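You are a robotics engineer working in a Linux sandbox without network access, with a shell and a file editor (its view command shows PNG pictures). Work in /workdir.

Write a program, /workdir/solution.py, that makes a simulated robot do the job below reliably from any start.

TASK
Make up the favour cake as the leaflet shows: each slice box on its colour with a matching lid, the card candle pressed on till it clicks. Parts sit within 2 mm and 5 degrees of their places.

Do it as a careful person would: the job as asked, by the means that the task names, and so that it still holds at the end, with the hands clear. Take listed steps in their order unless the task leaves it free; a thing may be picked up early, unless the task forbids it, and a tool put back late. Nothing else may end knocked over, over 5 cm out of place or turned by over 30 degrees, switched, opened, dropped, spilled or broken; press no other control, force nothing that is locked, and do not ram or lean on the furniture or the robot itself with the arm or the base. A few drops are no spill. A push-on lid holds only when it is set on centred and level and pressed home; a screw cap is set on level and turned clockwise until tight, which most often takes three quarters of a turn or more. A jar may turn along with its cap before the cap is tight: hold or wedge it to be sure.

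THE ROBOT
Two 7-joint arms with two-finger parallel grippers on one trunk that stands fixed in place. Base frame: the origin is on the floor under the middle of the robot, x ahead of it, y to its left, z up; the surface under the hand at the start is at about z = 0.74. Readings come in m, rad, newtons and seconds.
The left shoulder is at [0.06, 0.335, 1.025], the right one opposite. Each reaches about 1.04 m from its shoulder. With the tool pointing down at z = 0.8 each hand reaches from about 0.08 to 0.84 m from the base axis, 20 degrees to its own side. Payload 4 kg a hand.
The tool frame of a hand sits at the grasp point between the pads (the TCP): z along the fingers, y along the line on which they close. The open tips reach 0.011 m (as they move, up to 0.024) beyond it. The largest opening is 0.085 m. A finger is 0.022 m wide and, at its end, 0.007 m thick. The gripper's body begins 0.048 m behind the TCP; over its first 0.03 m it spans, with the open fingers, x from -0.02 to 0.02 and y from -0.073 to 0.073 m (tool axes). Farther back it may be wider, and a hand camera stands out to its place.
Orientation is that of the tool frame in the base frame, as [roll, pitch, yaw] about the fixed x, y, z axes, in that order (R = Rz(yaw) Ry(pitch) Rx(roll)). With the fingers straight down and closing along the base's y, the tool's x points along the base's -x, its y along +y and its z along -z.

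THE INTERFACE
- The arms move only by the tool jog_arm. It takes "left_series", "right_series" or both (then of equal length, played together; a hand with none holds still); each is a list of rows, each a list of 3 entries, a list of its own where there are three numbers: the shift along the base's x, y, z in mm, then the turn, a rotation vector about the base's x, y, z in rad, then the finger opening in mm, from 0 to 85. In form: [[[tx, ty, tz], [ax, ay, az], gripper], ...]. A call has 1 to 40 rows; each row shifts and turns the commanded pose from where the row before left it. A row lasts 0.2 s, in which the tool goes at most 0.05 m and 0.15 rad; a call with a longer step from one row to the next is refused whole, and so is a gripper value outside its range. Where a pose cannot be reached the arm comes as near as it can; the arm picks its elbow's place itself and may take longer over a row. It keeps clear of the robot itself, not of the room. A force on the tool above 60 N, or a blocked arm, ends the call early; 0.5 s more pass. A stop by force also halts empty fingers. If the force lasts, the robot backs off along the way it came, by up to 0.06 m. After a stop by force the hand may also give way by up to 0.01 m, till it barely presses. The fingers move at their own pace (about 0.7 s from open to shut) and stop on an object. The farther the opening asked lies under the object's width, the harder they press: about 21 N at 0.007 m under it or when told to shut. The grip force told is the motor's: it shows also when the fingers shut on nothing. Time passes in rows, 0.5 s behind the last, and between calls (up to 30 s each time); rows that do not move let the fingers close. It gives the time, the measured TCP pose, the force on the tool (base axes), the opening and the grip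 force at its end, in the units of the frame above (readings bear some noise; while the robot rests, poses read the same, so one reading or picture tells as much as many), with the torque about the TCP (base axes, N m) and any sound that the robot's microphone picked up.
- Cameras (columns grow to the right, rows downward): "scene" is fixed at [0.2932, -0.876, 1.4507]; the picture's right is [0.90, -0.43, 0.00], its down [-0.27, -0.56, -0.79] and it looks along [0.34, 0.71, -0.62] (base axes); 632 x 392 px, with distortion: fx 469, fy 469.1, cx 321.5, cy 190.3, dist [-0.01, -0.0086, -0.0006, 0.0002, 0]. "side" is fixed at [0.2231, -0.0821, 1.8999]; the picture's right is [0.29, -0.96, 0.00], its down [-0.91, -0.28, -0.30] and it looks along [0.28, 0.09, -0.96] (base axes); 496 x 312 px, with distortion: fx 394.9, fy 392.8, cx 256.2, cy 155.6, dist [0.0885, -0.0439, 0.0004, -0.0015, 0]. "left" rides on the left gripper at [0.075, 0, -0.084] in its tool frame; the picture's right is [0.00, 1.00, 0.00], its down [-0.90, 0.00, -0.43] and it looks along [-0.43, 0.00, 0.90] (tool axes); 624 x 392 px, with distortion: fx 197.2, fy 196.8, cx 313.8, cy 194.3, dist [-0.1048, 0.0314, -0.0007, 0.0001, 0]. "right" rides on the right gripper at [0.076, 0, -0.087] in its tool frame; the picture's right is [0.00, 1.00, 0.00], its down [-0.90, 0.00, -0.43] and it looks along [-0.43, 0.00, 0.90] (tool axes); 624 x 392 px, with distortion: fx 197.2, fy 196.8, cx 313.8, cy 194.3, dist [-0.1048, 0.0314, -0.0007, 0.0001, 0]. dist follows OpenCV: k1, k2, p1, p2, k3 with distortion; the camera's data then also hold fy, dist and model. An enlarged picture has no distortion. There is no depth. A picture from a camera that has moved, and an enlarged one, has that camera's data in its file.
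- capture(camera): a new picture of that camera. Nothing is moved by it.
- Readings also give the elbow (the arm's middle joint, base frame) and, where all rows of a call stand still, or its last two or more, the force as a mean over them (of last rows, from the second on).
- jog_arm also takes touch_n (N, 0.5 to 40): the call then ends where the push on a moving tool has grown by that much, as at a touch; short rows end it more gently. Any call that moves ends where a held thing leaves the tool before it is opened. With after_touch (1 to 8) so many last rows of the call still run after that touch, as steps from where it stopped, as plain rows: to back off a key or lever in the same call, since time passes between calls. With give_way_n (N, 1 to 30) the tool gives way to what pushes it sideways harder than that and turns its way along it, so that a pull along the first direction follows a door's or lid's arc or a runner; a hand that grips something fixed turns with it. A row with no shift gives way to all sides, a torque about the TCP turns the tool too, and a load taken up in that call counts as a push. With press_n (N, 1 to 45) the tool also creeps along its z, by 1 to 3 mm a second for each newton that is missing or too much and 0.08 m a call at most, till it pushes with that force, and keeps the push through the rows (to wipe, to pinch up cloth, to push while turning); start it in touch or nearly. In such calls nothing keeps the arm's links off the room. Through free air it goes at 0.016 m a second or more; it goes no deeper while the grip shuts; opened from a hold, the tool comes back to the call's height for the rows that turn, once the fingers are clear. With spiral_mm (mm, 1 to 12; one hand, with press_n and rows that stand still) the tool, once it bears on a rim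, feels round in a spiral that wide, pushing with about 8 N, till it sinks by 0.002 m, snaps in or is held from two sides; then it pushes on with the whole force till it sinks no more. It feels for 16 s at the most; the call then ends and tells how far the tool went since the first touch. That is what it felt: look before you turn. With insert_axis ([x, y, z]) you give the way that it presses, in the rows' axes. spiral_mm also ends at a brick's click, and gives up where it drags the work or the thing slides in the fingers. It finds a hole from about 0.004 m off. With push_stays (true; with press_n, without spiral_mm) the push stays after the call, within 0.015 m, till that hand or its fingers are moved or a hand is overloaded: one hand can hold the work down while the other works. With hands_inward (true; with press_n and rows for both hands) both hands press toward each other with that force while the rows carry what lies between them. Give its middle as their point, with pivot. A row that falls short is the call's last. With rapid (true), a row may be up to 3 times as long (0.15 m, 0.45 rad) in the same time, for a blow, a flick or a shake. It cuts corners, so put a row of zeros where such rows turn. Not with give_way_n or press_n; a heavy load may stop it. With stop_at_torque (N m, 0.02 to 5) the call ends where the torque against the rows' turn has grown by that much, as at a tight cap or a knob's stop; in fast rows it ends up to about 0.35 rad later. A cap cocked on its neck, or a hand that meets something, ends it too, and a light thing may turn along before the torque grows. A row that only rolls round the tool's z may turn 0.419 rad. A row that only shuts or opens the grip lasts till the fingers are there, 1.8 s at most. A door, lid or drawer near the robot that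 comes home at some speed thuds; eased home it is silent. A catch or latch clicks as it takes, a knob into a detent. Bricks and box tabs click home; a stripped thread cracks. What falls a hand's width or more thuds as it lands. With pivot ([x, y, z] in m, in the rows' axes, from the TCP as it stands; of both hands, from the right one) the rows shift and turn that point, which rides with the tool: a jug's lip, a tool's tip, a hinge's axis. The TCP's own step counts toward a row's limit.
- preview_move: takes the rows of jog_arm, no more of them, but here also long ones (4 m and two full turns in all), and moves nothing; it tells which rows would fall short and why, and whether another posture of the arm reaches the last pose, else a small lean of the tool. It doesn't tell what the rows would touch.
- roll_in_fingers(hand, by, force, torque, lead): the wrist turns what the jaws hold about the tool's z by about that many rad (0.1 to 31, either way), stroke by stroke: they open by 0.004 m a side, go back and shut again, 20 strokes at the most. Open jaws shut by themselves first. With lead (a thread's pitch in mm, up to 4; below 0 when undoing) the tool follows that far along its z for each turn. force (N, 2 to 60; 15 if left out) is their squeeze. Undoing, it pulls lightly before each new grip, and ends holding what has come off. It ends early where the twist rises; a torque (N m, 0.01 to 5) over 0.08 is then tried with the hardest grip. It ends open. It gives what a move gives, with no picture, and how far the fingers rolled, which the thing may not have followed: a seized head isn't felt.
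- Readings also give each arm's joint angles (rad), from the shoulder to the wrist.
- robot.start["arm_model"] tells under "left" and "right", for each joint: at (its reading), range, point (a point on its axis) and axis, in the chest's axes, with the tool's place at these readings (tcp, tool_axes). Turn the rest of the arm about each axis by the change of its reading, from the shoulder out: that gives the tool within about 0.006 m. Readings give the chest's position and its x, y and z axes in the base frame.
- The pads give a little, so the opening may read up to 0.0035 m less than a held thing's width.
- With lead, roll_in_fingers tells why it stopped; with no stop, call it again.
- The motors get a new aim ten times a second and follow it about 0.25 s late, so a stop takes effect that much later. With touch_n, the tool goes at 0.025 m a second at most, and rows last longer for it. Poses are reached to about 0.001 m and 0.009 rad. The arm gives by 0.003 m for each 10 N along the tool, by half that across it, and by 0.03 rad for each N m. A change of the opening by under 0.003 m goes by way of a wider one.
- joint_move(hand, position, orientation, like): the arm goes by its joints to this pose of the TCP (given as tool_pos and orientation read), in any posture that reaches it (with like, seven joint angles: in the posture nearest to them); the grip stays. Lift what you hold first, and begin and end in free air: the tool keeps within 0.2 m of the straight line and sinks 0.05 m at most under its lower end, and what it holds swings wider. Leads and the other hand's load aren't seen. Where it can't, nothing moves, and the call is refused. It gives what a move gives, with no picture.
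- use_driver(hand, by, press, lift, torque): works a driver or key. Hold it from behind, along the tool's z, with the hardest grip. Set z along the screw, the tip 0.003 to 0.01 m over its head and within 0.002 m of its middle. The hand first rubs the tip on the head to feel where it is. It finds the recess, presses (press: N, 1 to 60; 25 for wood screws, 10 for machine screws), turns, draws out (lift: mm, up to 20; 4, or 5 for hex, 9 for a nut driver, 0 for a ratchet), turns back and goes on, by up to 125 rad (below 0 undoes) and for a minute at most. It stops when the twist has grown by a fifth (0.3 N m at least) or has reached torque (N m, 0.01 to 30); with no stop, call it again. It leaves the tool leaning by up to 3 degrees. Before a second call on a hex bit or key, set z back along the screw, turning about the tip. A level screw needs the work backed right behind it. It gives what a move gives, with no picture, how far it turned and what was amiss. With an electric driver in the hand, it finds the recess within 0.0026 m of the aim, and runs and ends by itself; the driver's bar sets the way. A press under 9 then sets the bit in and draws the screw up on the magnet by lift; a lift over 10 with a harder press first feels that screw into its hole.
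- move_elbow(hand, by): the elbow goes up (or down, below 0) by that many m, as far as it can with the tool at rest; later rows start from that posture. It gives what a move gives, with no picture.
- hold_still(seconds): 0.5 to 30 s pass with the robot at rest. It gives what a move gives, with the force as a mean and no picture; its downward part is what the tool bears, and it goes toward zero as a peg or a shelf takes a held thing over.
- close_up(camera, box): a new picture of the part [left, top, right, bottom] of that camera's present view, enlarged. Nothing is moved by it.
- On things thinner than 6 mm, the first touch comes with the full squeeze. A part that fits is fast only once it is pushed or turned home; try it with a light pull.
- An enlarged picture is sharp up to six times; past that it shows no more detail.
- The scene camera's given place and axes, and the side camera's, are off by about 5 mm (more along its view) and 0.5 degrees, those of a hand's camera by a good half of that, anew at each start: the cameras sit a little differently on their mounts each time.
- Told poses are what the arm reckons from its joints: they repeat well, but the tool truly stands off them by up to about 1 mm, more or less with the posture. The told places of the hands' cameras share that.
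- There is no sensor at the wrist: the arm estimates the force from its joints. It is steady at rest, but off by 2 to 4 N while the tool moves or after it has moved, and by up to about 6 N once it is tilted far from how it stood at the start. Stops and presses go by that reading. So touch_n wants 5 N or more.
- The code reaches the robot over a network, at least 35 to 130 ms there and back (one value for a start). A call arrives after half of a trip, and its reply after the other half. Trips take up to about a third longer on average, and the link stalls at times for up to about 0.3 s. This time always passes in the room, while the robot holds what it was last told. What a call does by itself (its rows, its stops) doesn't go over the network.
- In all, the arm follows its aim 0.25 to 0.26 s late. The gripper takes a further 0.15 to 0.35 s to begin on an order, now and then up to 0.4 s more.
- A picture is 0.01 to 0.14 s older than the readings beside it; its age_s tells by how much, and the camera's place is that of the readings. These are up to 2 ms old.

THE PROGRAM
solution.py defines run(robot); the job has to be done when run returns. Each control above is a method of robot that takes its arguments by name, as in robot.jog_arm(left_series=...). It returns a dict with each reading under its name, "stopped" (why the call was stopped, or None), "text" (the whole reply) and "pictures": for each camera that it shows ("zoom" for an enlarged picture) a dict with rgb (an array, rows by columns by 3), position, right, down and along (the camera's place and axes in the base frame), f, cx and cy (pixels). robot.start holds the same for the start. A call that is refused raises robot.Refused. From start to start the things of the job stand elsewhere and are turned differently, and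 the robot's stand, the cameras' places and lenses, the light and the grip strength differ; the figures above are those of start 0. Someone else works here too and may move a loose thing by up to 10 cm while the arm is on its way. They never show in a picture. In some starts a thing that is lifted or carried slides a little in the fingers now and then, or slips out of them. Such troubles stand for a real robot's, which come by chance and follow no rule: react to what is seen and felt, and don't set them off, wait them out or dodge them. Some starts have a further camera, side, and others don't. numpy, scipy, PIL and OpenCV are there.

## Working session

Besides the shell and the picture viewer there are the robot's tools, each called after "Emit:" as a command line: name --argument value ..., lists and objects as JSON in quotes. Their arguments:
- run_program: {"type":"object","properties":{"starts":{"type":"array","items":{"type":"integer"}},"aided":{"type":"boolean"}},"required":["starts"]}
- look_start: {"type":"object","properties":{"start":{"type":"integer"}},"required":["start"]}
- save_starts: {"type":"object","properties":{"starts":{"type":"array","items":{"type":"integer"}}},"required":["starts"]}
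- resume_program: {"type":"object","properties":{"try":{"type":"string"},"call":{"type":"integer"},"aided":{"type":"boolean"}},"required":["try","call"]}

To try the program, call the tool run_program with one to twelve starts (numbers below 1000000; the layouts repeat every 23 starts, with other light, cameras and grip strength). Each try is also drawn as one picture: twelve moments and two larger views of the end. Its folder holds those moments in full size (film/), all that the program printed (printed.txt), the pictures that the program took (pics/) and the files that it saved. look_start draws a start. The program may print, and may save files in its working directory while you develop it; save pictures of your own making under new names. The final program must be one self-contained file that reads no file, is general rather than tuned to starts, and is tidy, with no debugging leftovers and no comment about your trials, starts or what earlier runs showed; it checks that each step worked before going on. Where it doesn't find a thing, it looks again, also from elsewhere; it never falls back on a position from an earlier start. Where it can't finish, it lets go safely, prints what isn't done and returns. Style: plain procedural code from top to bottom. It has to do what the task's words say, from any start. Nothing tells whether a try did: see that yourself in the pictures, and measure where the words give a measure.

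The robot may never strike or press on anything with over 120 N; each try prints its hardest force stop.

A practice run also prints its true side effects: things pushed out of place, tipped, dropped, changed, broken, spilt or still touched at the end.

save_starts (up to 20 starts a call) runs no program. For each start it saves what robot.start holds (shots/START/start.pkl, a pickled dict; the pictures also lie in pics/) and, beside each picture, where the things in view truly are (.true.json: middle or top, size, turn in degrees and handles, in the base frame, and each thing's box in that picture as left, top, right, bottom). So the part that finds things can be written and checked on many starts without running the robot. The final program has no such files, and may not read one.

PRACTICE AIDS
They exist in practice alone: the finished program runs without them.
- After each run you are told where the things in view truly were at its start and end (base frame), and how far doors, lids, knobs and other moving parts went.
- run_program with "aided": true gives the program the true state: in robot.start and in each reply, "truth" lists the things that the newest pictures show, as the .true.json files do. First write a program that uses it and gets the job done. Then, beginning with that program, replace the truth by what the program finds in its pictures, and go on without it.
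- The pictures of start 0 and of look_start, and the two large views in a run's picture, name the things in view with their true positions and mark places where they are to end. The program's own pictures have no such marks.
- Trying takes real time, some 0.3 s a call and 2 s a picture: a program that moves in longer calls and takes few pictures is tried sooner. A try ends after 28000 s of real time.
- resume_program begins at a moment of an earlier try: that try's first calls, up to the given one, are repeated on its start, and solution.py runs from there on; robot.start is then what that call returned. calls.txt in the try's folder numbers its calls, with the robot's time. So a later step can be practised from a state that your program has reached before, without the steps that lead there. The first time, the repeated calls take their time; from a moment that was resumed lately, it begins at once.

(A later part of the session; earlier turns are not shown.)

View /workdir/out/leaflet.png

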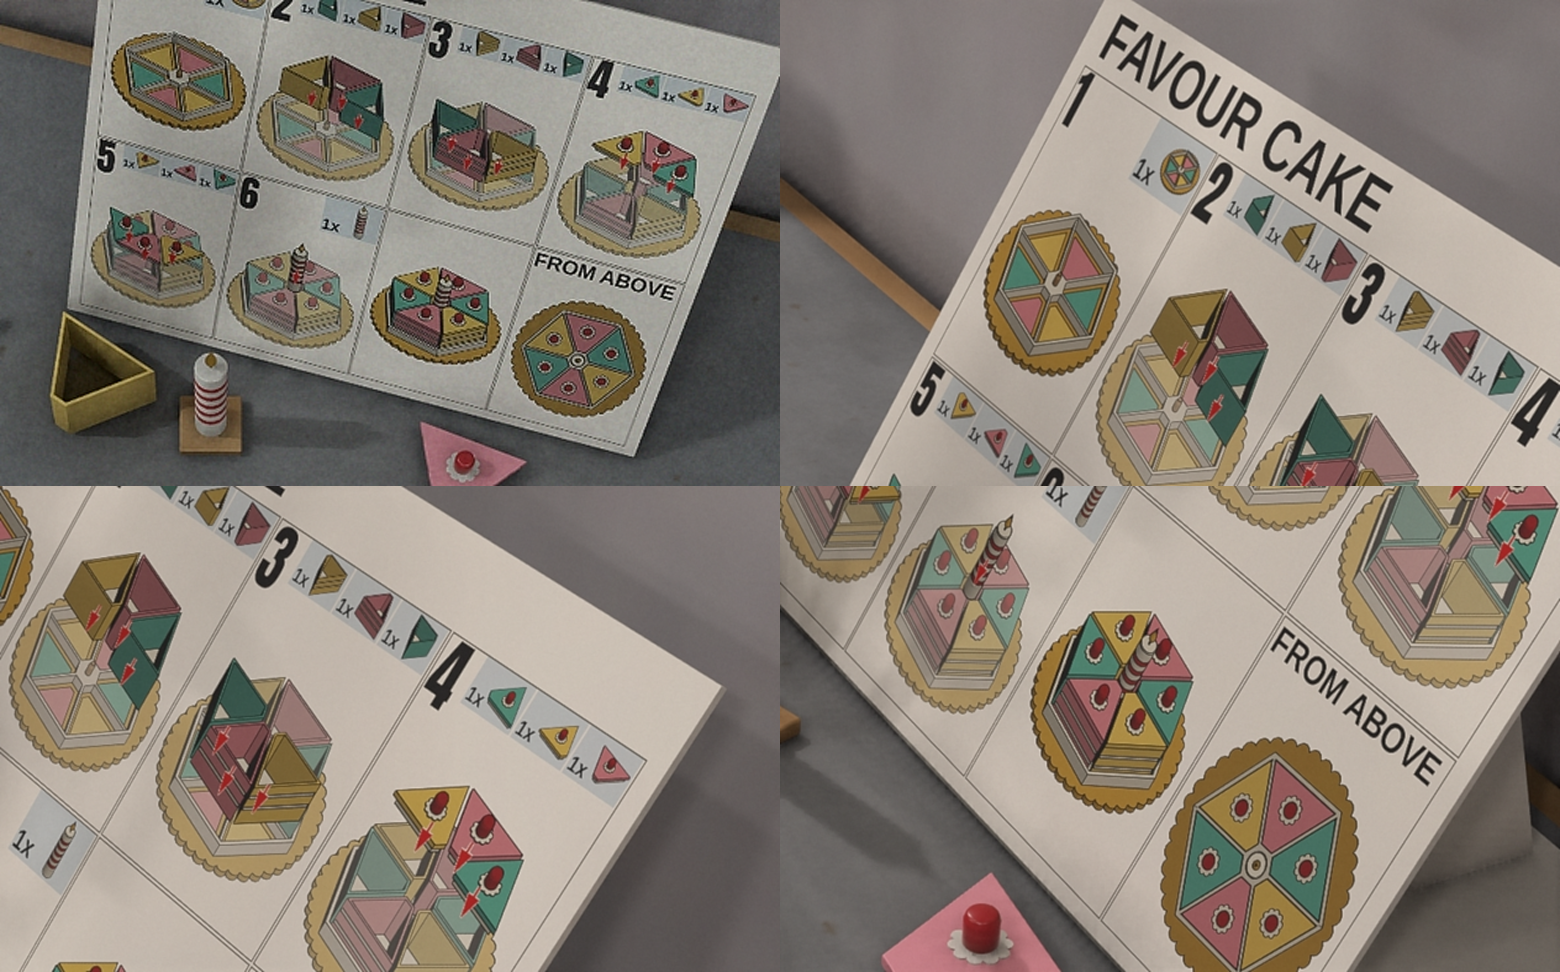

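```bash
cd /workdir && cat dev/build.sh && wc -l dev/p*.py && cat dev/p1.py
```

```text
#!/bin/bash
# build.sh [final | "[{'box':.6},{'lid':.6,'candle':1}]"]
cd /workdir; cat dev/p1.py dev/p2.py dev/p3.py dev/p4.py > dev/main.py; cp dev/main.py solution.py
if [ "$1" != final ]; then cat dev/debug.py >> solution.py; [ -n "$1" ] && printf "DROP=$1\n_drops()\n" >> solution.py; fi
python3 -c "exec(open('dev/main.py').read())"
  233 dev/p1.py
  453 dev/p2.py
  417 dev/p3.py
  568 dev/p4.py
 1671 total
"""Make up the favour cake: six slice boxes, their six lids, then the candle.

Things are located by fitting the edges of their known shapes to enlarged
pictures of the hand cameras. A part and its place are measured in one and the
same picture before the part goes in, and again after it has been let go.
A part that has been moved or has slipped is sought again and taken as it lies.

Lengths are in mm, angles in rad, and a pose is a 4 x 4 matrix. A thing is a
dict of kind, colour and pose; all that is known so far is kept in the dict world.
"""
from functools import cache

import cv2
import numpy as np
from numpy.linalg import inv, norm
from scipy.optimize import least_squares
from scipy.spatial import ConvexHull
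from scipy.spatial.transform import Rotation

TABLE = 740.0
UP = np.array([0.0, 0.0, 1.0])
SIXTH = np.pi / 3

SIDE = {"left": 1, "right": -1}
SHOULDER = {hand: np.array([60.0, 330.0 * side, 1025.0]) for hand, side in SIDE.items()}
UPPER_ARM, FOREARM, WRIST_TO_TCP, TCP_TO_TIP = 421.0, 314.3, 309.5, 24.0
FULL_REACH = 723.0  # from shoulder to wrist

HUES = {"pink": (350, 28), "yellow": (47, 22), "teal": (172, 24)}  # middle, half width (deg)
PARTS = {(kind, colour): 2 for kind in ("box", "lid") for colour in HUES} | {("candle", None): 1}
HELD_WIDTH = {"box": 2.4, "lid": 14.0, "candle": 22.0}
PLUG, PLATE, KNOB_X = 7.0, 11.0, 7.0  # a lid: top of its plug and plate, place of its knob
SLICE_CENTRE = np.array([5.8, 0.0, 0.0])  # equally far from a slice's sides and back
CANDLE_BANDS = 20.0 + 12.0 * np.arange(5)
PEG_FOOT = {"block": 8.0, "board": 16.0}  # the height at which the candle stands on these

# How far a first guess at a pose may be off: three shifts and three turns.
LEVEL = (2.5, 2.5, 1.5, 0.01, 0.01, 0.05)
ASKEW = (3, 3, 5, 0.09, 0.09, 0.05)
ROUGH = (5, 5, 7, 0.012, 0.012, 0.05)

REGRIP_COST = 4.0  # of a stop on the table, against the costs of awkward grasps


# ---------------------------------------------------------------- poses

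def frame(position=(0, 0, 0), turn=(0, 0, 0)):
    pose = np.eye(4)
    pose[:3, :3] = Rotation.from_rotvec(turn).as_matrix()
    pose[:3, 3] = position
    return pose


def frame_from_axes(position, y, z):
    pose = frame(position)
    z = unit(z)
    x = unit(np.cross(y, z))
    pose[:3, :3] = np.column_stack([x, np.cross(z, x), z])
    return pose


def unit(vector):
    return np.asarray(vector) / norm(vector, axis=-1, keepdims=True)


def moved(pose, points):
    return np.asarray(points) @ pose[:3, :3].T + pose[:3, 3]


def raised(pose, height):
    return frame(UP * height) @ pose


def motion_in(axes, step):
    """The motion that shifts by step[:3] and turns by step[3:] in these axes."""
    return axes @ frame(step[:3], step[3:]) @ inv(axes)


def step_between(start, end):
    turn = Rotation.from_matrix(end[:3, :3] @ start[:3, :3].T).as_rotvec()
    return np.r_[end[:3, 3] - start[:3, 3], turn]


def distance_between(start, end):
    return norm(end[:3, 3] - start[:3, 3])


def partway(start, end, share):
    return motion_in(frame(start[:3, 3]), share * step_between(start, end)) @ start


def yaw_of(pose):
    return np.arctan2(pose[1, 0], pose[0, 0])


def on_table(x, y, yaw):
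    return frame((x, y, TABLE), UP * yaw)


# ---------------------------------------------------------------- shapes

def wedge(inset):
    """Outline of a slice about its middle; x runs from the blunt tip to the back."""
    x = (29.2 - inset) * np.array([-1, 1, 1, -1])
    return np.column_stack([x, (x + 40.9 - 2 * inset) * np.tan(SIXTH / 2) * [-1, -1, 1, 1]])


def polygon(radius, corners):
    angles = (np.arange(corners) + 0.5) * 2 * np.pi / corners
    return radius * np.column_stack([np.cos(angles), np.sin(angles)])


def hexagon(apothem):
    return polygon(apothem / np.cos(SIXTH / 2), 6)


def rectangle(x0, x1, y0, y1):
    return np.array([(x0, y0), (x1, y0), (x1, y1), (x0, y1)], float)


def at_height(outline, z):
    return np.column_stack([outline, np.full(len(outline), float(z))])


def solid(*corner_sets):
    """A convex body, with its corners and its face planes."""
    corners = np.vstack(corner_sets)
    hull = ConvexHull(corners)
    return {"corners": corners[hull.vertices], "planes": np.unique(hull.equations.round(5), axis=0)}


def prism(outline, low, high):
    return solid(at_height(outline, low), at_height(outline, high))


def walls(outer, inner, low, high):
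    return [prism(np.vstack([outer[[i - 1, i]], inner[[i - 1, i]]]), low, high)
            for i in range(len(outer))]


def loops(outline, *heights):
    return [at_height(outline[[i - 1, i]], z) for z in heights for i in range(len(outline))]


def skin(solids, spacing=9.0):
    """Points spread over the surfaces of the solids, with all their corners."""
    points = []
    for body in solids:
        for triangle in body["corners"][ConvexHull(body["corners"]).simplices]:
            n = int(norm(triangle - np.roll(triangle, 1, 0), axis=1).max() / spacing) + 1
            mix = [(i, j, n - i - j) for i in range(n + 1) for j in range(n + 1 - i)]
            points.append(np.array(mix) @ triangle / n)
    points = np.vstack(points)
    keep = np.unique(np.round(points / spacing), axis=0, return_index=True)[1]
    return np.vstack([points[keep]] + [body["corners"] for body in solids])


def shape(solids, lines=(), spacing=3.0, column=None):
    """A thing's bodies, and its edges as rows of point and direction.

    column (x, radius, low, high) is an upright cylinder: its outline depends on the view.
    """
    edges = []
    for a, b in lines:
        count = max(1, int(norm(b - a) / spacing))
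        edges += [np.r_[a + (b - a) * (i + 0.5) / count, unit(b - a)] for i in range(count)]
    return {"solids": solids, "hull": solid(*[body["corners"] for body in solids]),
            "skin": skin(solids), "edges": np.array(edges), "column": column}


def box_shape():
    outer, inner = wedge(0), wedge(HELD_WIDTH["box"])
    uprights = [np.array([(x, y, 0), (x, y, 45)]) for x, y in outer]
    stripes = [at_height([(29.2, -36), (29.2, 36)], z) for z in (16, 20, 30, 34)]
    lines = loops(outer, 0, 45) + loops(inner, 3, 45) + uprights + stripes
    return shape(walls(outer, inner, 0, 45) + [prism(outer, 0, 3)], lines, 2.5)


def lid_shape():
    plug, plate, knob = wedge(3.1), wedge(0), polygon(7, 12) + (KNOB_X, 0)
    dome = at_height(polygon(2.5, 6) + (KNOB_X, 0), 27.5)
    solids = [prism(plug, 0, PLUG), prism(plate, PLUG, PLATE),
              solid(at_height(knob, PLATE), at_height(knob, 23.6), dome)]
    lines = loops(plate, PLUG, PLATE) + loops(plug, 0)
    lines += loops(polygon(7.25, 20) + (KNOB_X, 0), 23.9)
    for angle in (np.arange(10) + 0.5) * np.pi / 5:
        scallop = moved(frame((KNOB_X, 0, 0), UP * angle), at_height(polygon(3.25, 10) + (9, 0), 0))
        lines += loops(np.roll(scallop[:, :2], 1, 0), 12.2)[:3]
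    return shape(solids, lines, 2.5, (KNOB_X, 7, 15, 23))


def candle_shape():
    flame = solid(at_height(polygon(3.8, 8), 94), [85 * UP, 105 * UP])
    rings = loops(polygon(11, 32), 0, *CANDLE_BANDS, *(CANDLE_BANDS + 5))
    rings += loops(polygon(11, 48), 85) + loops(polygon(4, 16), 94)
    return shape([prism(polygon(10.8, 24), 0, 85), flame], rings, column=(0, 11, 2, 84))


def board_shape():
    outer, inner, hub = hexagon(79.5), hexagon(75.5), hexagon(15.5)
    solids = [prism(polygon(104, 24), 0, 6), prism(hub, 6, 16), prism(polygon(4, 8), 16, 28)]
    lines = loops(outer, 6, 20) + loops(inner, 6, 20) + loops(hub, 16)
    for k in range(6):
        rib = moved(frame(turn=UP * (k + 0.5) * SIXTH), at_height(rectangle(18, 86, -1.5, 1.5), 0))
        patch = moved(frame(turn=UP * k * SIXTH), at_height(wedge(4.2) + (45.5, 0), 0))
        solids.append(prism(rib[:, :2], 6, 16))
        lines += loops(rib[:, :2], 6, 16)[1::2] + loops(patch[:, :2], 6.3)
    return shape(solids + walls(outer, inner, 6, 20), lines, 4.0)


def finger_solids(opening):
    """Pads, fingers and links in the tool frame, at this opening."""
    half, knuckle = opening / 2, 65 + opening / 9
    tip = TCP_TO_TIP - 57.2 + np.sqrt(57.2 ** 2 - (half - 5) ** 2)
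    sections = [[(11, half, half + 7, tip), (11, half, half + 7, tip - 38)],
                [(8, half, half + 13, tip - 7), (8, half, half + 16, tip - 42)],
                [(14, half, half + 33, tip - 42), (14, 45, knuckle, tip - 86)],
                [(14, 0, knuckle, tip - 86), (20, 0, knuckle, -95)],
                [(20, half, half + 14, tip - 44), (20, 0, 28, -75)]]
    return [solid(*[at_height(rectangle(-x, x, side * y0, side * y1), z) for x, y0, y1, z in ends])
            for ends in sections for side in (-1, 1)]


SHAPES = {
    "box": box_shape(), "lid": lid_shape(), "candle": candle_shape(), "board": board_shape(),
    "block": shape([prism(polygon(32, 12), 0, 8), prism(polygon(4, 8), 8, 20)]),
    "leaflet": shape([solid(at_height(rectangle(0, 193, -210, 210), 0),
                            at_height(rectangle(135, 193, -210, 210), 265))]),
}
HAND_BODY = skin([prism(polygon(47, 12), -350, -72), prism(rectangle(-60, 106, -26, 26), -125, -72),
                  prism(rectangle(0, 88, -50, 50), -170, -120)], 14.0)
```

```bash
cd /workdir && cat dev/p4.py
```

```text
# ---------------------------------------------------------------- planning a transfer

def grasps_from_above(kind):
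    """Tool poses in a part's frame, with their costs.

    A box is pinched by one wall, a lid is taken by its knob, the candle near its top.
    """
    if kind == "box":
        outline = at_height(wedge(HELD_WIDTH["box"] / 2), 0)
        sides = zip(outline, outline[1:], (0.45, 0.5, 0.55), (0.6, 0.0, 0.6))
        holds = [(a + (b - a) * share, sign * unit(b - a), cost)
                 for a, b, share, cost in sides for sign in (-1, 1)]
    else:
        middle = np.array([KNOB_X if kind == "lid" else 0.0, 0, 0])
        holds = [(middle, way, 0.0) for way in at_height(polygon(1, 24), 0)]
    grasps = []
    for middle, way, cost in holds:
        for lean in np.radians(np.r_[-52:53:4, (-90, -75, 75, 90) * (kind == "candle")]):
            rise, z = 11 * abs(np.sin(lean)), way * np.sin(lean) - UP * np.cos(lean)
            if kind == "box":
                depth = 25 - 7 * abs(lean)
                tips = [way * depth * np.tan(lean) / 2 + UP * (45 - depth + rise)]
            elif kind == "lid":
                shift = np.sign(lean) * 11 * (np.cos(lean) - 1 + abs(lean))
                tips = [way * shift + UP * (PLATE + 2.5 + rise)]
            else:
                shallow = (7.5 - 11 * np.cos(lean)) / max(0.5, abs(np.sin(lean)))
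                tips = [UP * 69 + 16 * z] + [UP * 60 + shallow * z] * int(abs(lean) > 0.75)
            for rank, tip in enumerate(tips):
                pose = frame_from_axes(middle + tip - TCP_TO_TIP * z, np.cross(UP, way), z)
                grasps.append((pose, cost + rank + 1.5 * abs(lean) + 3 * min(lean ** 2, 0.8)))
    return grasps


def grasps_on_side():
    """A box that lies on its side can be taken from rim to floor."""
    grasps = []
    for ridge in at_height(polygon(1, 3), 0):
        for lean in np.radians(np.arange(-30, 31, 10)):
            z = moved(frame(turn=UP * lean), -ridge)
            grasps += [(frame_from_axes(SLICE_CENTRE + 24 * ridge, sign * UP, z), 1 + abs(lean))
                       for sign in (-1, 1)]
    return grasps


def grasps_from_below(depth, slants):
    """An overturned slice is taken from tip to back, leaning so that it can be turned over."""
    grasps = []
    for slant in slants:
        axes = frame(turn=(0, slant, 0)) @ frame((-8 * slant, 0, depth + 26 * abs(slant)))
        for lean in np.radians((-52, -45, 45, 52)):
            corner = frame(turn=(lean, 0, 0)) @ frame((0, -11 * np.sign(lean), -20))
            grasps += [(axes @ corner @ frame(turn=UP * roll), 1 + abs(slant))
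                       for roll in (np.pi / 2, -np.pi / 2)]
    return grasps


@cache
def grasps_of(kind):
    fallen = {"box": grasps_on_side() + grasps_from_below(20, [0]),
              "lid": grasps_from_below(6, [0, -0.3, 0.3, -0.5, 0.5]), "candle": []}
    poses, costs = zip(*grasps_from_above(kind), *fallen[kind])
    return np.array(poses), np.array(costs)


def opening_for(kind, grasp):
    """How wide the fingers are opened on their way to a grasp."""
    tip_to_back, rim_to_floor = grasp[2, 2] > 0.5, abs(grasp[2, 1]) > 0.7
    return 18 + (56 if tip_to_back else 45 if rim_to_floor else HELD_WIDTH[kind])


@cache
def closing_hand(opening):
    """Points all over the open hand, and all along the way that its fingers go in closing."""
    ends = zip(finger_solids(opening)[:4], finger_solids(opening - 18))
    ways = [solid(wide["corners"], shut["corners"]) for wide, shut in ends]
    return np.vstack([hand_skin(opening), skin(ways, 4.0)])


def grasp_room(world, part, pose, grasp):
    """The room for the hand at this grasp of a part that is at this pose."""
    points = moved(pose @ grasp, closing_hand(opening_for(part["kind"], grasp)))
    return clearance(points, besides(world, part))


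def effort(hand, poses):
    """The arm's strain, counting a tool that is tilted by over 66 degrees as out of reach."""
    return strain(hand, poses) + 100 * (poses[..., 2, 2] > -0.4)


def best_grasp(world, part, source, targets):
    """The cheapest (cost, hand, grasp, target) that takes the part from source to a target."""
    grasps, costs = grasps_of(part["kind"])
    for tried in part.get("tried", []):
        costs = costs + 1.5 * ((grasps[:, :3, :3] * tried[:3, :3]).sum((1, 2)) > 2.7)
    tips = np.array([(x, y, TCP_TO_TIP, 1) for x in (-11, 11) for y in (-17, 17)])
    in_table = (source @ grasps @ tips.T)[:, 2].min(1) < TABLE
    options = []
    for hand in SIDE:
        taking = costs + effort(hand, source @ grasps) + 100 * in_table
        for target in targets:
            total = taking + effort(hand, target @ grasps) + 0.4 * (hand != world["active"])
            options += [(total[i], hand, i, target) for i in np.flatnonzero(total < 100)]
    best, at_source = (np.inf, None, None, None), {}
    for cost, hand, i, target in sorted(options, key=lambda option: option[0]):
        if cost >= best[0]:
            break
        if i not in at_source:
            at_source[i] = grasp_room(world, part, source, grasps[i])
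        if at_source[i] > 1 and cost + (8 - at_source[i]) / 5 < best[0]:
            room = min(8.0, at_source[i], grasp_room(world, part, target, grasps[i]))
            cost += (8 - room) / 5 + 2 * (room < 2.5)
            if room > 1 and cost < best[0]:
                best = (cost, hand, grasps[i], target)
    return best


def seated_at(world, seat):
    return next((thing for thing in world["things"] if thing.get("seat") == seat), None)


def seat_poses(world, seat):
    """The poses in which a part sits at this seat, given as (kind, pocket)."""
    kind, pocket = seat
    board = world["board"]["pose"]
    if kind == "candle":
        return [board @ frame(PEG_FOOT["board"] * UP, UP * k * np.pi / 12) for k in range(24)]
    if kind == "lid":
        return [seated_at(world, ("box", pocket))["pose"] @ frame(UP * (45 - PLUG))]
    return [board @ frame(turn=UP * pocket * SIXTH) @ frame((45.5, 0, 6))]


def rests_after(kind, pose):
    """The ways to set down a part that was taken from this pose.

    An overturned slice is stood on a corner, past its balance, to settle right side up.
    """
    if kind == "candle" and pose[2, 2] < 0.5:
        return [resting_on(kind, -pose[2, :3] * (1, 1, 0))]
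    rests = [np.eye(4)]
    if pose[2, 2] < -0.5:
        rests += [resting_on(kind, (0, side, -0.37)) for side in (-1, 1)]
    elif kind == "box" and pose[2, 2] < 0.5:
        rests.append(max(resting_poses(kind), key=lambda rest: rest[2, :3] @ pose[2, :3]))
    return rests


def table_stops(world, part, source):
    """Poses on the bare table, among the things, for a part that was taken from this pose."""
    used = ConvexHull(world["used"]).equations
    spots = np.mgrid[400:720:20, -460:461:20].reshape(2, -1).T
    spots = spots[(spots @ used[:, :2].T + used[:, 2]).max(1) < 0]
    radius = {"board": 105, "candle": 70, "box": 45, "lid": 45, "block": 45}
    room = np.min([norm(spots - thing["pose"][:2, 3], axis=1) - radius[thing["kind"]]
                   for thing in besides(world, part) if thing["kind"] in radius], axis=0)
    cost = norm(spots - part["pose"][:2, 3], axis=1) / 3 + abs(spots[:, 0] - 560)
    cost += 10 * np.maximum(0, 75 - room)
    chosen = []
    for spot in spots[room > 50][cost[room > 50].argsort()]:
        if all(norm(spot - other) > 120 for other in chosen):
            chosen.append(spot)
    return [on_table(*spot, k * np.pi / 6) @ rest
            for rest in rests_after(part["kind"], source) for spot in chosen[:5] for k in range(12)]


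def plan_transfer(world, part, seat):
    """The cheapest (cost, hand, grasp, target, stop) that brings a part toward its seat.

    stop is a pose on the table at which the grip is changed, or None for the direct way.
    """
    seats = seat_poses(world, seat)
    best = best_grasp(world, part, part["pose"], seats) + (None,)
    if best[0] > REGRIP_COST + (6 if part["kind"] == "candle" else 1):
        stops = table_stops(world, part, part["pose"])
        upright = [stop for stop in stops if stop[2, 2] > 0.9]
        for stop in stops:
            cost, hand, grasp, _ = best_grasp(world, part, part["pose"], [stop])
            cost += REGRIP_COST + distance_between(stop, part["pose"]) / 500
            if cost < best[0] and stop[2, 2] < 0.9 and upright:
                cost += REGRIP_COST + 2 + best_grasp(world, part, stop, upright)[0]
            elif cost < best[0]:
                cost += best_grasp(world, part, stop, seats)[0]
            if cost < best[0]:
                best = (cost, hand, grasp, None, stop)
    return best


# ---------------------------------------------------------------- handling a part

def backed_off(pose, height):
    """The tool drawn back along its fingers until it is about this much higher."""
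    return pose @ frame(-UP * height / max(0.7, -pose[2, 2]))


def grip(world, part, hand, grasp):
    """Look at the part from just above, and close the fingers on it."""
    above = backed_off(part["pose"] @ grasp, 50)
    travel(world, hand, above, opening_for(part["kind"], grasp))
    view = look(world, hand, corners_of([part], 12))
    seen = likeliest(view, lookalikes(part), besides(world, part), LEVEL, ASKEW)
    if not seen:
        forget(world, part)
        raise RuntimeError("the %s is no longer where it was" % name_of(part))
    turn = norm(step_between(part["pose"], seen["pose"])[3:])
    part["pose"] = seen["pose"]
    if turn > 0.5 or grasp_room(world, part, part["pose"], grasp) < -0.5:
        raise RuntimeError("the %s lies otherwise than it seemed to" % name_of(part))
    part["tried"] = part.get("tried", []) + [grasp]
    goal = part["pose"] @ grasp
    straight(world, hand, backed_off(goal, 45))
    arrived = straight(world, hand, goal, 5.0, touch_n=8)
    if not arrived and distance_between(world["tool"][hand], goal) > 3:
        straight(world, hand, above)
        raise RuntimeError("the fingers met something on their way to the %s" % name_of(part))
    set_opening(world, hand, 0)
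    world.update(held=part, in_hand=inv(grasp), taken_from=part["pose"])
    check_held(world, hand)


def pick_up(world, part, hand, grasp):
    grip(world, part, hand, grasp)
    straight(world, hand, raised(world["tool"][hand], 20), 5.0)
    world["clicked"] = False
    check_held(world, hand)


def measure_in_hand(world, hand, view):
    """See how the part sits in the fingers by now: it can slide and turn between the pads."""
    part, tool = world["held"], world["tool"][hand]
    check_held(world, hand)
    across = np.cross(tool[:3, 1], part["pose"][:3, 2] - 0.01 * tool[:3, 2])
    pads = frame_from_axes(moved(tool, 12 * UP), tool[:3, 1], np.cross(across, tool[:3, 1]))
    seen = refit(world, view, [part], (2, 0.6, 2, 0.006, 0.045, 0.045), 0.55, pads)
    world["in_hand"] = inv(tool) @ part["pose"]
    return seen


def measure_cake(world, view):
    if not refit(world, view, cake(world), (1.5, 1.5, 1, 0.004, 0.004, 0.012), 0.5):
        world["cake_in_doubt"] = True
        raise RuntimeError("the board is not where it was")


def nearest_seat(world, part, seat):
    """The part's seat; for the round candle, turned as the candle is."""
    pose = seat_poses(world, seat)[0]
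    if part["kind"] == "candle":
        pose = pose @ frame(turn=UP * yaw_of(inv(pose) @ part["pose"]))
    return pose


def look_at_seat(world, hand, seat):
    """A view of the held part and its seat, in which the cake is measured anew."""
    part = world["held"]
    check_held(world, hand)
    seated = dict(part, pose=nearest_seat(world, part, seat))
    middle = moved(world["board"]["pose"], at_height(hexagon(60), 20 if seat[0] == "box" else 50))
    view = look(world, hand, np.vstack([corners_of([part, seated], 8), middle]))
    measure_cake(world, view)
    return view


def beside_cake(world, hand, above):
    """The tool pose nearest to this one from which no other part shows behind the held lid."""
    others, mount = besides(world, world["held"]), world["cameras"][hand]["mount"]
    parts = bodies([thing for thing in others if thing["kind"] in HELD_WIDTH], 0)
    outline = at_height(np.linspace(wedge(-3), np.roll(wedge(-3), 1, 0), 5).reshape(-1, 2), PLATE)
    options = []
    for distance in range(30, 140, 15):
        for shift in at_height(polygon(distance, 12), 0):
            pose = frame(shift) @ above
            view = {"pose": pose @ mount, "lens": np.eye(3), "fingers": []}
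            behind = onto_plane(view, project(view, moved(pose @ world["in_hand"], outline)), TABLE)
            clutter = hidden(view, behind, parts).sum()
            options.append((distance + 15 * clutter + 10 * strain(hand, pose), pose))
    points = carried_skin(world, hand)
    free = (pose for _, pose in sorted(options, key=lambda option: option[0])
            if clearance(moved(pose, points), others) > 13)
    return next(free, above)


def let_go(world, hand, gap=12):
    """Open the fingers a little and draw them back along their own length."""
    set_opening(world, hand, min(85.0, width_of(world, hand) + gap))
    world["held"] = None
    straight(world, hand, backed_off(world["tool"][hand], 42), 15.0)


def set_down(world, hand, stop):
    """Put the held part down on the table."""
    part = world["held"]
    travel(world, hand, raised(stop, 56) @ inv(world["in_hand"]))
    measure_in_hand(world, hand, look(world, hand, corners_of([part], 12)))
    straight(world, hand, raised(stop, 50) @ inv(world["in_hand"]))
    straight(world, hand, raised(stop, -1) @ inv(world["in_hand"]), 4.0, touch_n=7)
    check_held(world, hand)
    let_go(world, hand, 18)
    if 0.1 < stop[2, 2] < 0.9:
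        forget(world, part)


def put_aside(world, hand):
    """Free the hand of a part that could not be seated."""
    part, grasp = world["held"], inv(world["in_hand"])
    stops = [stop for stop in table_stops(world, part, world["taken_from"])
             if effort(hand, stop @ grasp) < 100 and grasp_room(world, part, stop, grasp) > 1]
    costs = [effort(hand, stop @ grasp) + distance_between(stop, part["pose"]) / 200
             for stop in stops]
    set_down(world, hand, stops[np.argmin(costs)] if stops else world["taken_from"])


def insert(world, hand, seat, target):
    """Carry the held part to its seat and lower it in until it bears there."""
    part, kind = world["held"], seat[0]
    clear, lip, slack = {"box": (58, 14, 6), "lid": (24, PLUG, 4), "candle": (52, 12, 8)}[kind]
    goal = target @ inv(world["in_hand"])
    for nudge in at_height(np.vstack([np.zeros((2, 2)), polygon(0.9, 3)]), 0):
        above = raised(goal, clear)
        travel(world, hand, beside_cake(world, hand, above) if kind == "lid" else above)
        view = look_at_seat(world, hand, seat)
        if not measure_in_hand(world, hand, view):
            raise RuntimeError("the %s cannot be made out in the fingers" % name_of(part))
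        goal = nearest_seat(world, part, seat) @ inv(world["in_hand"])
        travel(world, hand, raised(goal, clear))
        if not straight(world, hand, raised(goal, lip + 5), 5.0, touch_n=8):
            check_held(world, hand)
            continue
        view = look_at_seat(world, hand, seat)
        if kind != "lid":
            measure_in_hand(world, hand, view)
        goal = frame(nudge) @ nearest_seat(world, part, seat) @ inv(world["in_hand"])
        straight(world, hand, raised(goal, lip + 2))
        straight(world, hand, raised(goal, -3), 1.5, touch_n=6)
        check_held(world, hand)
        if (world["tool"][hand] - goal)[2, 3] < slack or kind == "candle" and world["clicked"]:
            return
        straight(world, hand, raised(goal, lip + 5), 3.0)
    raise RuntimeError("the %s does not go in" % name_of(part))


def press_candle(world, hand):
    """Press the held candle down on the peg, ever harder, till it clicks."""
    goal = raised(world["commanded"][hand], -15)
    for force in (10, 16, 24, 34):
        if not world["clicked"]:
            straight(world, hand, goal, 1.0, touch_n=force)
            check_held(world, hand)


def seat_error(world, part, seat):
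    """How far a part is from its seat, as a share of what the job allows."""
    miss = step_between(nearest_seat(world, part, seat), part["pose"])
    return max(norm(miss[:2]) / 2, abs(miss[2]) / 2, norm(miss[3:]) / np.radians(5))


def sits_right(world, hand, part, seat):
    """Look at a part that has been let go, if need be from other sides too."""
    for roll in (None, 1.2, -1.2):
        if roll is not None:
            go_to_see(world, hand, part["pose"][:3, 3], 210, roll)
        view = look(world, hand, corners_of([part, world["board"]]))
        measure_cake(world, view)
        seen = refit(world, view, [part], (1, 1, 1, 0.02, 0.02, 0.02), 0.6)
        if seen and seat_error(world, part, seat) < 0.95:
            return True
    if not seen and not world["clicked"]:
        forget(world, part)
    return False


def check_seated(world, hand, part, seat):
    """Make a part that sits right a piece of the cake."""
    if not sits_right(world, hand, part, seat):
        raise RuntimeError("the %s does not sit right" % name_of(part))
    if part["kind"] == "candle" and not world["clicked"]:
        raise RuntimeError("the candle has not clicked")
    seated = nearest_seat(world, part, seat)
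    offset = inv(seated) @ part["pose"]
    part.update(seat=seat, pose=seated @ frame(offset[:3, 3] * (1, 1, 0), UP * yaw_of(offset)))


# ---------------------------------------------------------------- the job

def hand_for(world, point):
    """The hand to look at a point with."""
    if world["active"] and abs(point[1]) < 150:
        return world["active"]
    return "left" if point[1] > 0 else "right"


def look_round(world, point, roll):
    """Look for the missing parts from above a point."""
    hand = hand_for(world, point)
    middle = np.r_[point[:2], TABLE + 25]
    go_to_see(world, hand, middle, 270, roll, (0.0 if roll is None else -0.3, 0.0, 1.0))
    if norm(middle - world["board"]["pose"][:3, 3]) < 180:
        refit(world, look(world, hand, corners_of(cake(world))), cake(world), LEVEL, 0.55)
    find_fallen(world, hand, look(world, hand, around(middle, 100)))
    if missing(world):
        scan(world, hand, look(world, hand))


def search(world):
    """Look for the missing parts: where one was last seen, then all over the table."""
    last_seen, board = world["last_seen"], world["board"]["pose"][:3, 3]
    for roll in (None, 1.8, -1.8):
        if missing(world) and last_seen is not None:
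            look_round(world, last_seen, roll)
    stations = [(hand, x, y, roll) for hand in SIDE for x, y, roll in
                ((640, 200, 1.6), (520, 380, -1.6), (480, 60, 1.6), (700, 400, -1.6),
                 (660, 60, -1.6), (600, 480, 1.6), (480, 250, 0.0))]
    focus = board if last_seen is None else last_seen
    stations.sort(key=lambda s: norm(focus[:2] - (s[1], (s[2] + 50 * s[3]) * SIDE[s[0]])))
    for hand, x, y, roll in stations:
        if missing(world):
            scan(world, hand, overview(world, hand, x, y, roll))
    for roll in (0.9, -0.9):
        if missing(world):
            look_round(world, board, roll)
    names = [name_of({"kind": kind, "colour": colour}) for kind, colour in missing(world)]
    if names:
        raise RuntimeError("not found: " + ", ".join(names))


def survey(world):
    """Find everything on the table, and calibrate both hand cameras."""
    for hand in SIDE:
        park(world, hand)
    if world["board"] is None:
        find_board(world)
    for hand in ("right", "left"):
        if not world["cameras"][hand]["calibrated"]:
            calibrate(world, hand)
            for x, y, roll in ((640, 200, 1.6), (560, 340, -1.6)):
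                scan(world, hand, overview(world, hand, x, y, roll))
    search(world)
    world["used"] = [thing["pose"][:2, 3] for thing in world["things"]]
    world["seats"] = leaflet_order(world)


def leaflet_order(world):
    """The seats in the leaflet's order: far boxes, near boxes, far lids, near lids, candle."""
    places = [seat_poses(world, ("box", pocket))[0][:3, 3] for pocket in range(6)]
    far = sorted(range(6), key=lambda pocket: -places[pocket][0])[:3]
    pockets = sorted(range(6), key=lambda k: (k not in far, -norm(places[k] - SHOULDER["left"])))
    return [(kind, pocket) for kind in ("box", "lid") for pocket in pockets] + [("candle", None)]


def wanted_at(world, seat):
    kind, pocket = seat
    return {"kind": kind, "colour": None if kind == "candle" else world["colours"][pocket]}


def bring(world, part, seat, plan):
    """Carry out a plan: seat the part, or set it down for a change of grip."""
    cost, hand, grasp, target, stop = plan
    if cost == np.inf:
        forget(world, part)
        raise RuntimeError("the %s cannot be gripped as it lies" % name_of(part))
    if stop is not None:
        pick_up(world, part, hand, grasp)
        set_down(world, hand, stop)
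        part["tried"].pop()
        return
    if part["kind"] == "candle" and seat_error(world, part, seat) < 3:
        grip(world, part, hand, grasp)
    else:
        pick_up(world, part, hand, grasp)
        insert(world, hand, seat, target)
    if part["kind"] == "candle":
        press_candle(world, hand)
    part["pose"] = nearest_seat(world, part, seat)
    let_go(world, hand)
    check_seated(world, hand, part, seat)


def fill(world, seat):
    """One attempt to bring the right part to a seat; one that has fallen is taken first."""
    search(world)
    wanted = wanted_at(world, seat)
    parts = [thing for thing in world["things"]
             if wanted.items() <= thing.items() and "seat" not in thing]
    for part in parts:
        if world["clicked"] if seat[0] == "candle" else seat_error(world, part, seat) < 0.95:
            hand = hand_for(world, part["pose"][:3, 3])
            go_to_see(world, hand, part["pose"][:3, 3], 230)
            check_seated(world, hand, part, seat)
            return
    plans = [plan_transfer(world, part, seat) for part in parts]
    standing = [part["pose"][2, 2] > 0.997 and part["pose"][2, 3] < TABLE + 5 for part in parts]
    choice = np.argmin([plan[0] for plan in plans] + 50 * np.array(standing))
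    bring(world, parts[choice], seat, plans[choice])


def recover(world):
    """After a setback, put down what is still held, and see where the cake stands."""
    hand = world["active"]
    if world["held"] and world["held"]["kind"] == "candle" and world["clicked"]:
        let_go(world, hand)
    elif world["held"]:
        world["cake_in_doubt"] = True
        put_aside(world, hand)
    if world["cake_in_doubt"]:
        middle = world["board"]["pose"][:3, 3]
        go_to_see(world, hand_for(world, middle), middle, 290)
        look_at_cake(world, world["active"])
        world["cake_in_doubt"] = False


def new_world(robot):
    world = {"robot": robot, "things": [], "board": None, "seats": None, "last_seen": None,
             "held": None, "active": None, "clicked": False, "cake_in_doubt": False,
             "opening": {hand: 85 for hand in SIDE}, "cameras": {}}
    note(world, robot.start)
    world["commanded"] = dict(world["tool"])
    for hand in SIDE:
        picture = robot.start["pictures"][hand]
        view = make_view(picture, camera_pose(picture), 1)
        view["fingers"] = placed(finger_solids(85), world["tool"][hand], 3.0)
        world["cameras"][hand] = {
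            "mount": inv(world["tool"][hand]) @ view["pose"], "error": np.eye(4),
            "lens": view["lens"], "dist": np.array(picture["dist"], float),
            "size": view["size"], "grey": table_grey(view), "calibrated": False}
    return world


def attempt(world, step, *arguments):
    """Carry out a step, and tell what went wrong if it fails."""
    try:
        step(world, *arguments)
    except (RuntimeError, world["robot"].Refused) as trouble:
        print("setback:", trouble)


def make_cake(world):
    for _ in range(3):
        if world["seats"] is None:
            attempt(world, survey)
    for seat in world["seats"] or []:
        for _ in range(8):
            if not seated_at(world, seat):
                attempt(world, recover)
            if not seated_at(world, seat) and not world["held"]:
                attempt(world, fill, seat)
        if not seated_at(world, seat):
            return


def lower_and_let_go(world, hand):
    drop = corners_of([world["held"]])[:, 2].min() - TABLE
    straight(world, hand, raised(world["tool"][hand], -drop), 4.0, touch_n=7)
    let_go(world, hand)


def run(robot):
    world = new_world(robot)
    make_cake(world)
    attempt(world, recover)
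    if world["held"]:
        attempt(world, lower_and_let_go, world["active"])
    if world["active"]:
        attempt(world, park, world["active"])
    if world["seats"] is None:
        print("not done: the board and all its parts could not be found")
        return
    unseated = [name_of(wanted_at(world, seat))
                for seat in world["seats"] if not seated_at(world, seat)]
    print("not done: " + ", ".join(unseated) if unseated else "the cake is made up")
```

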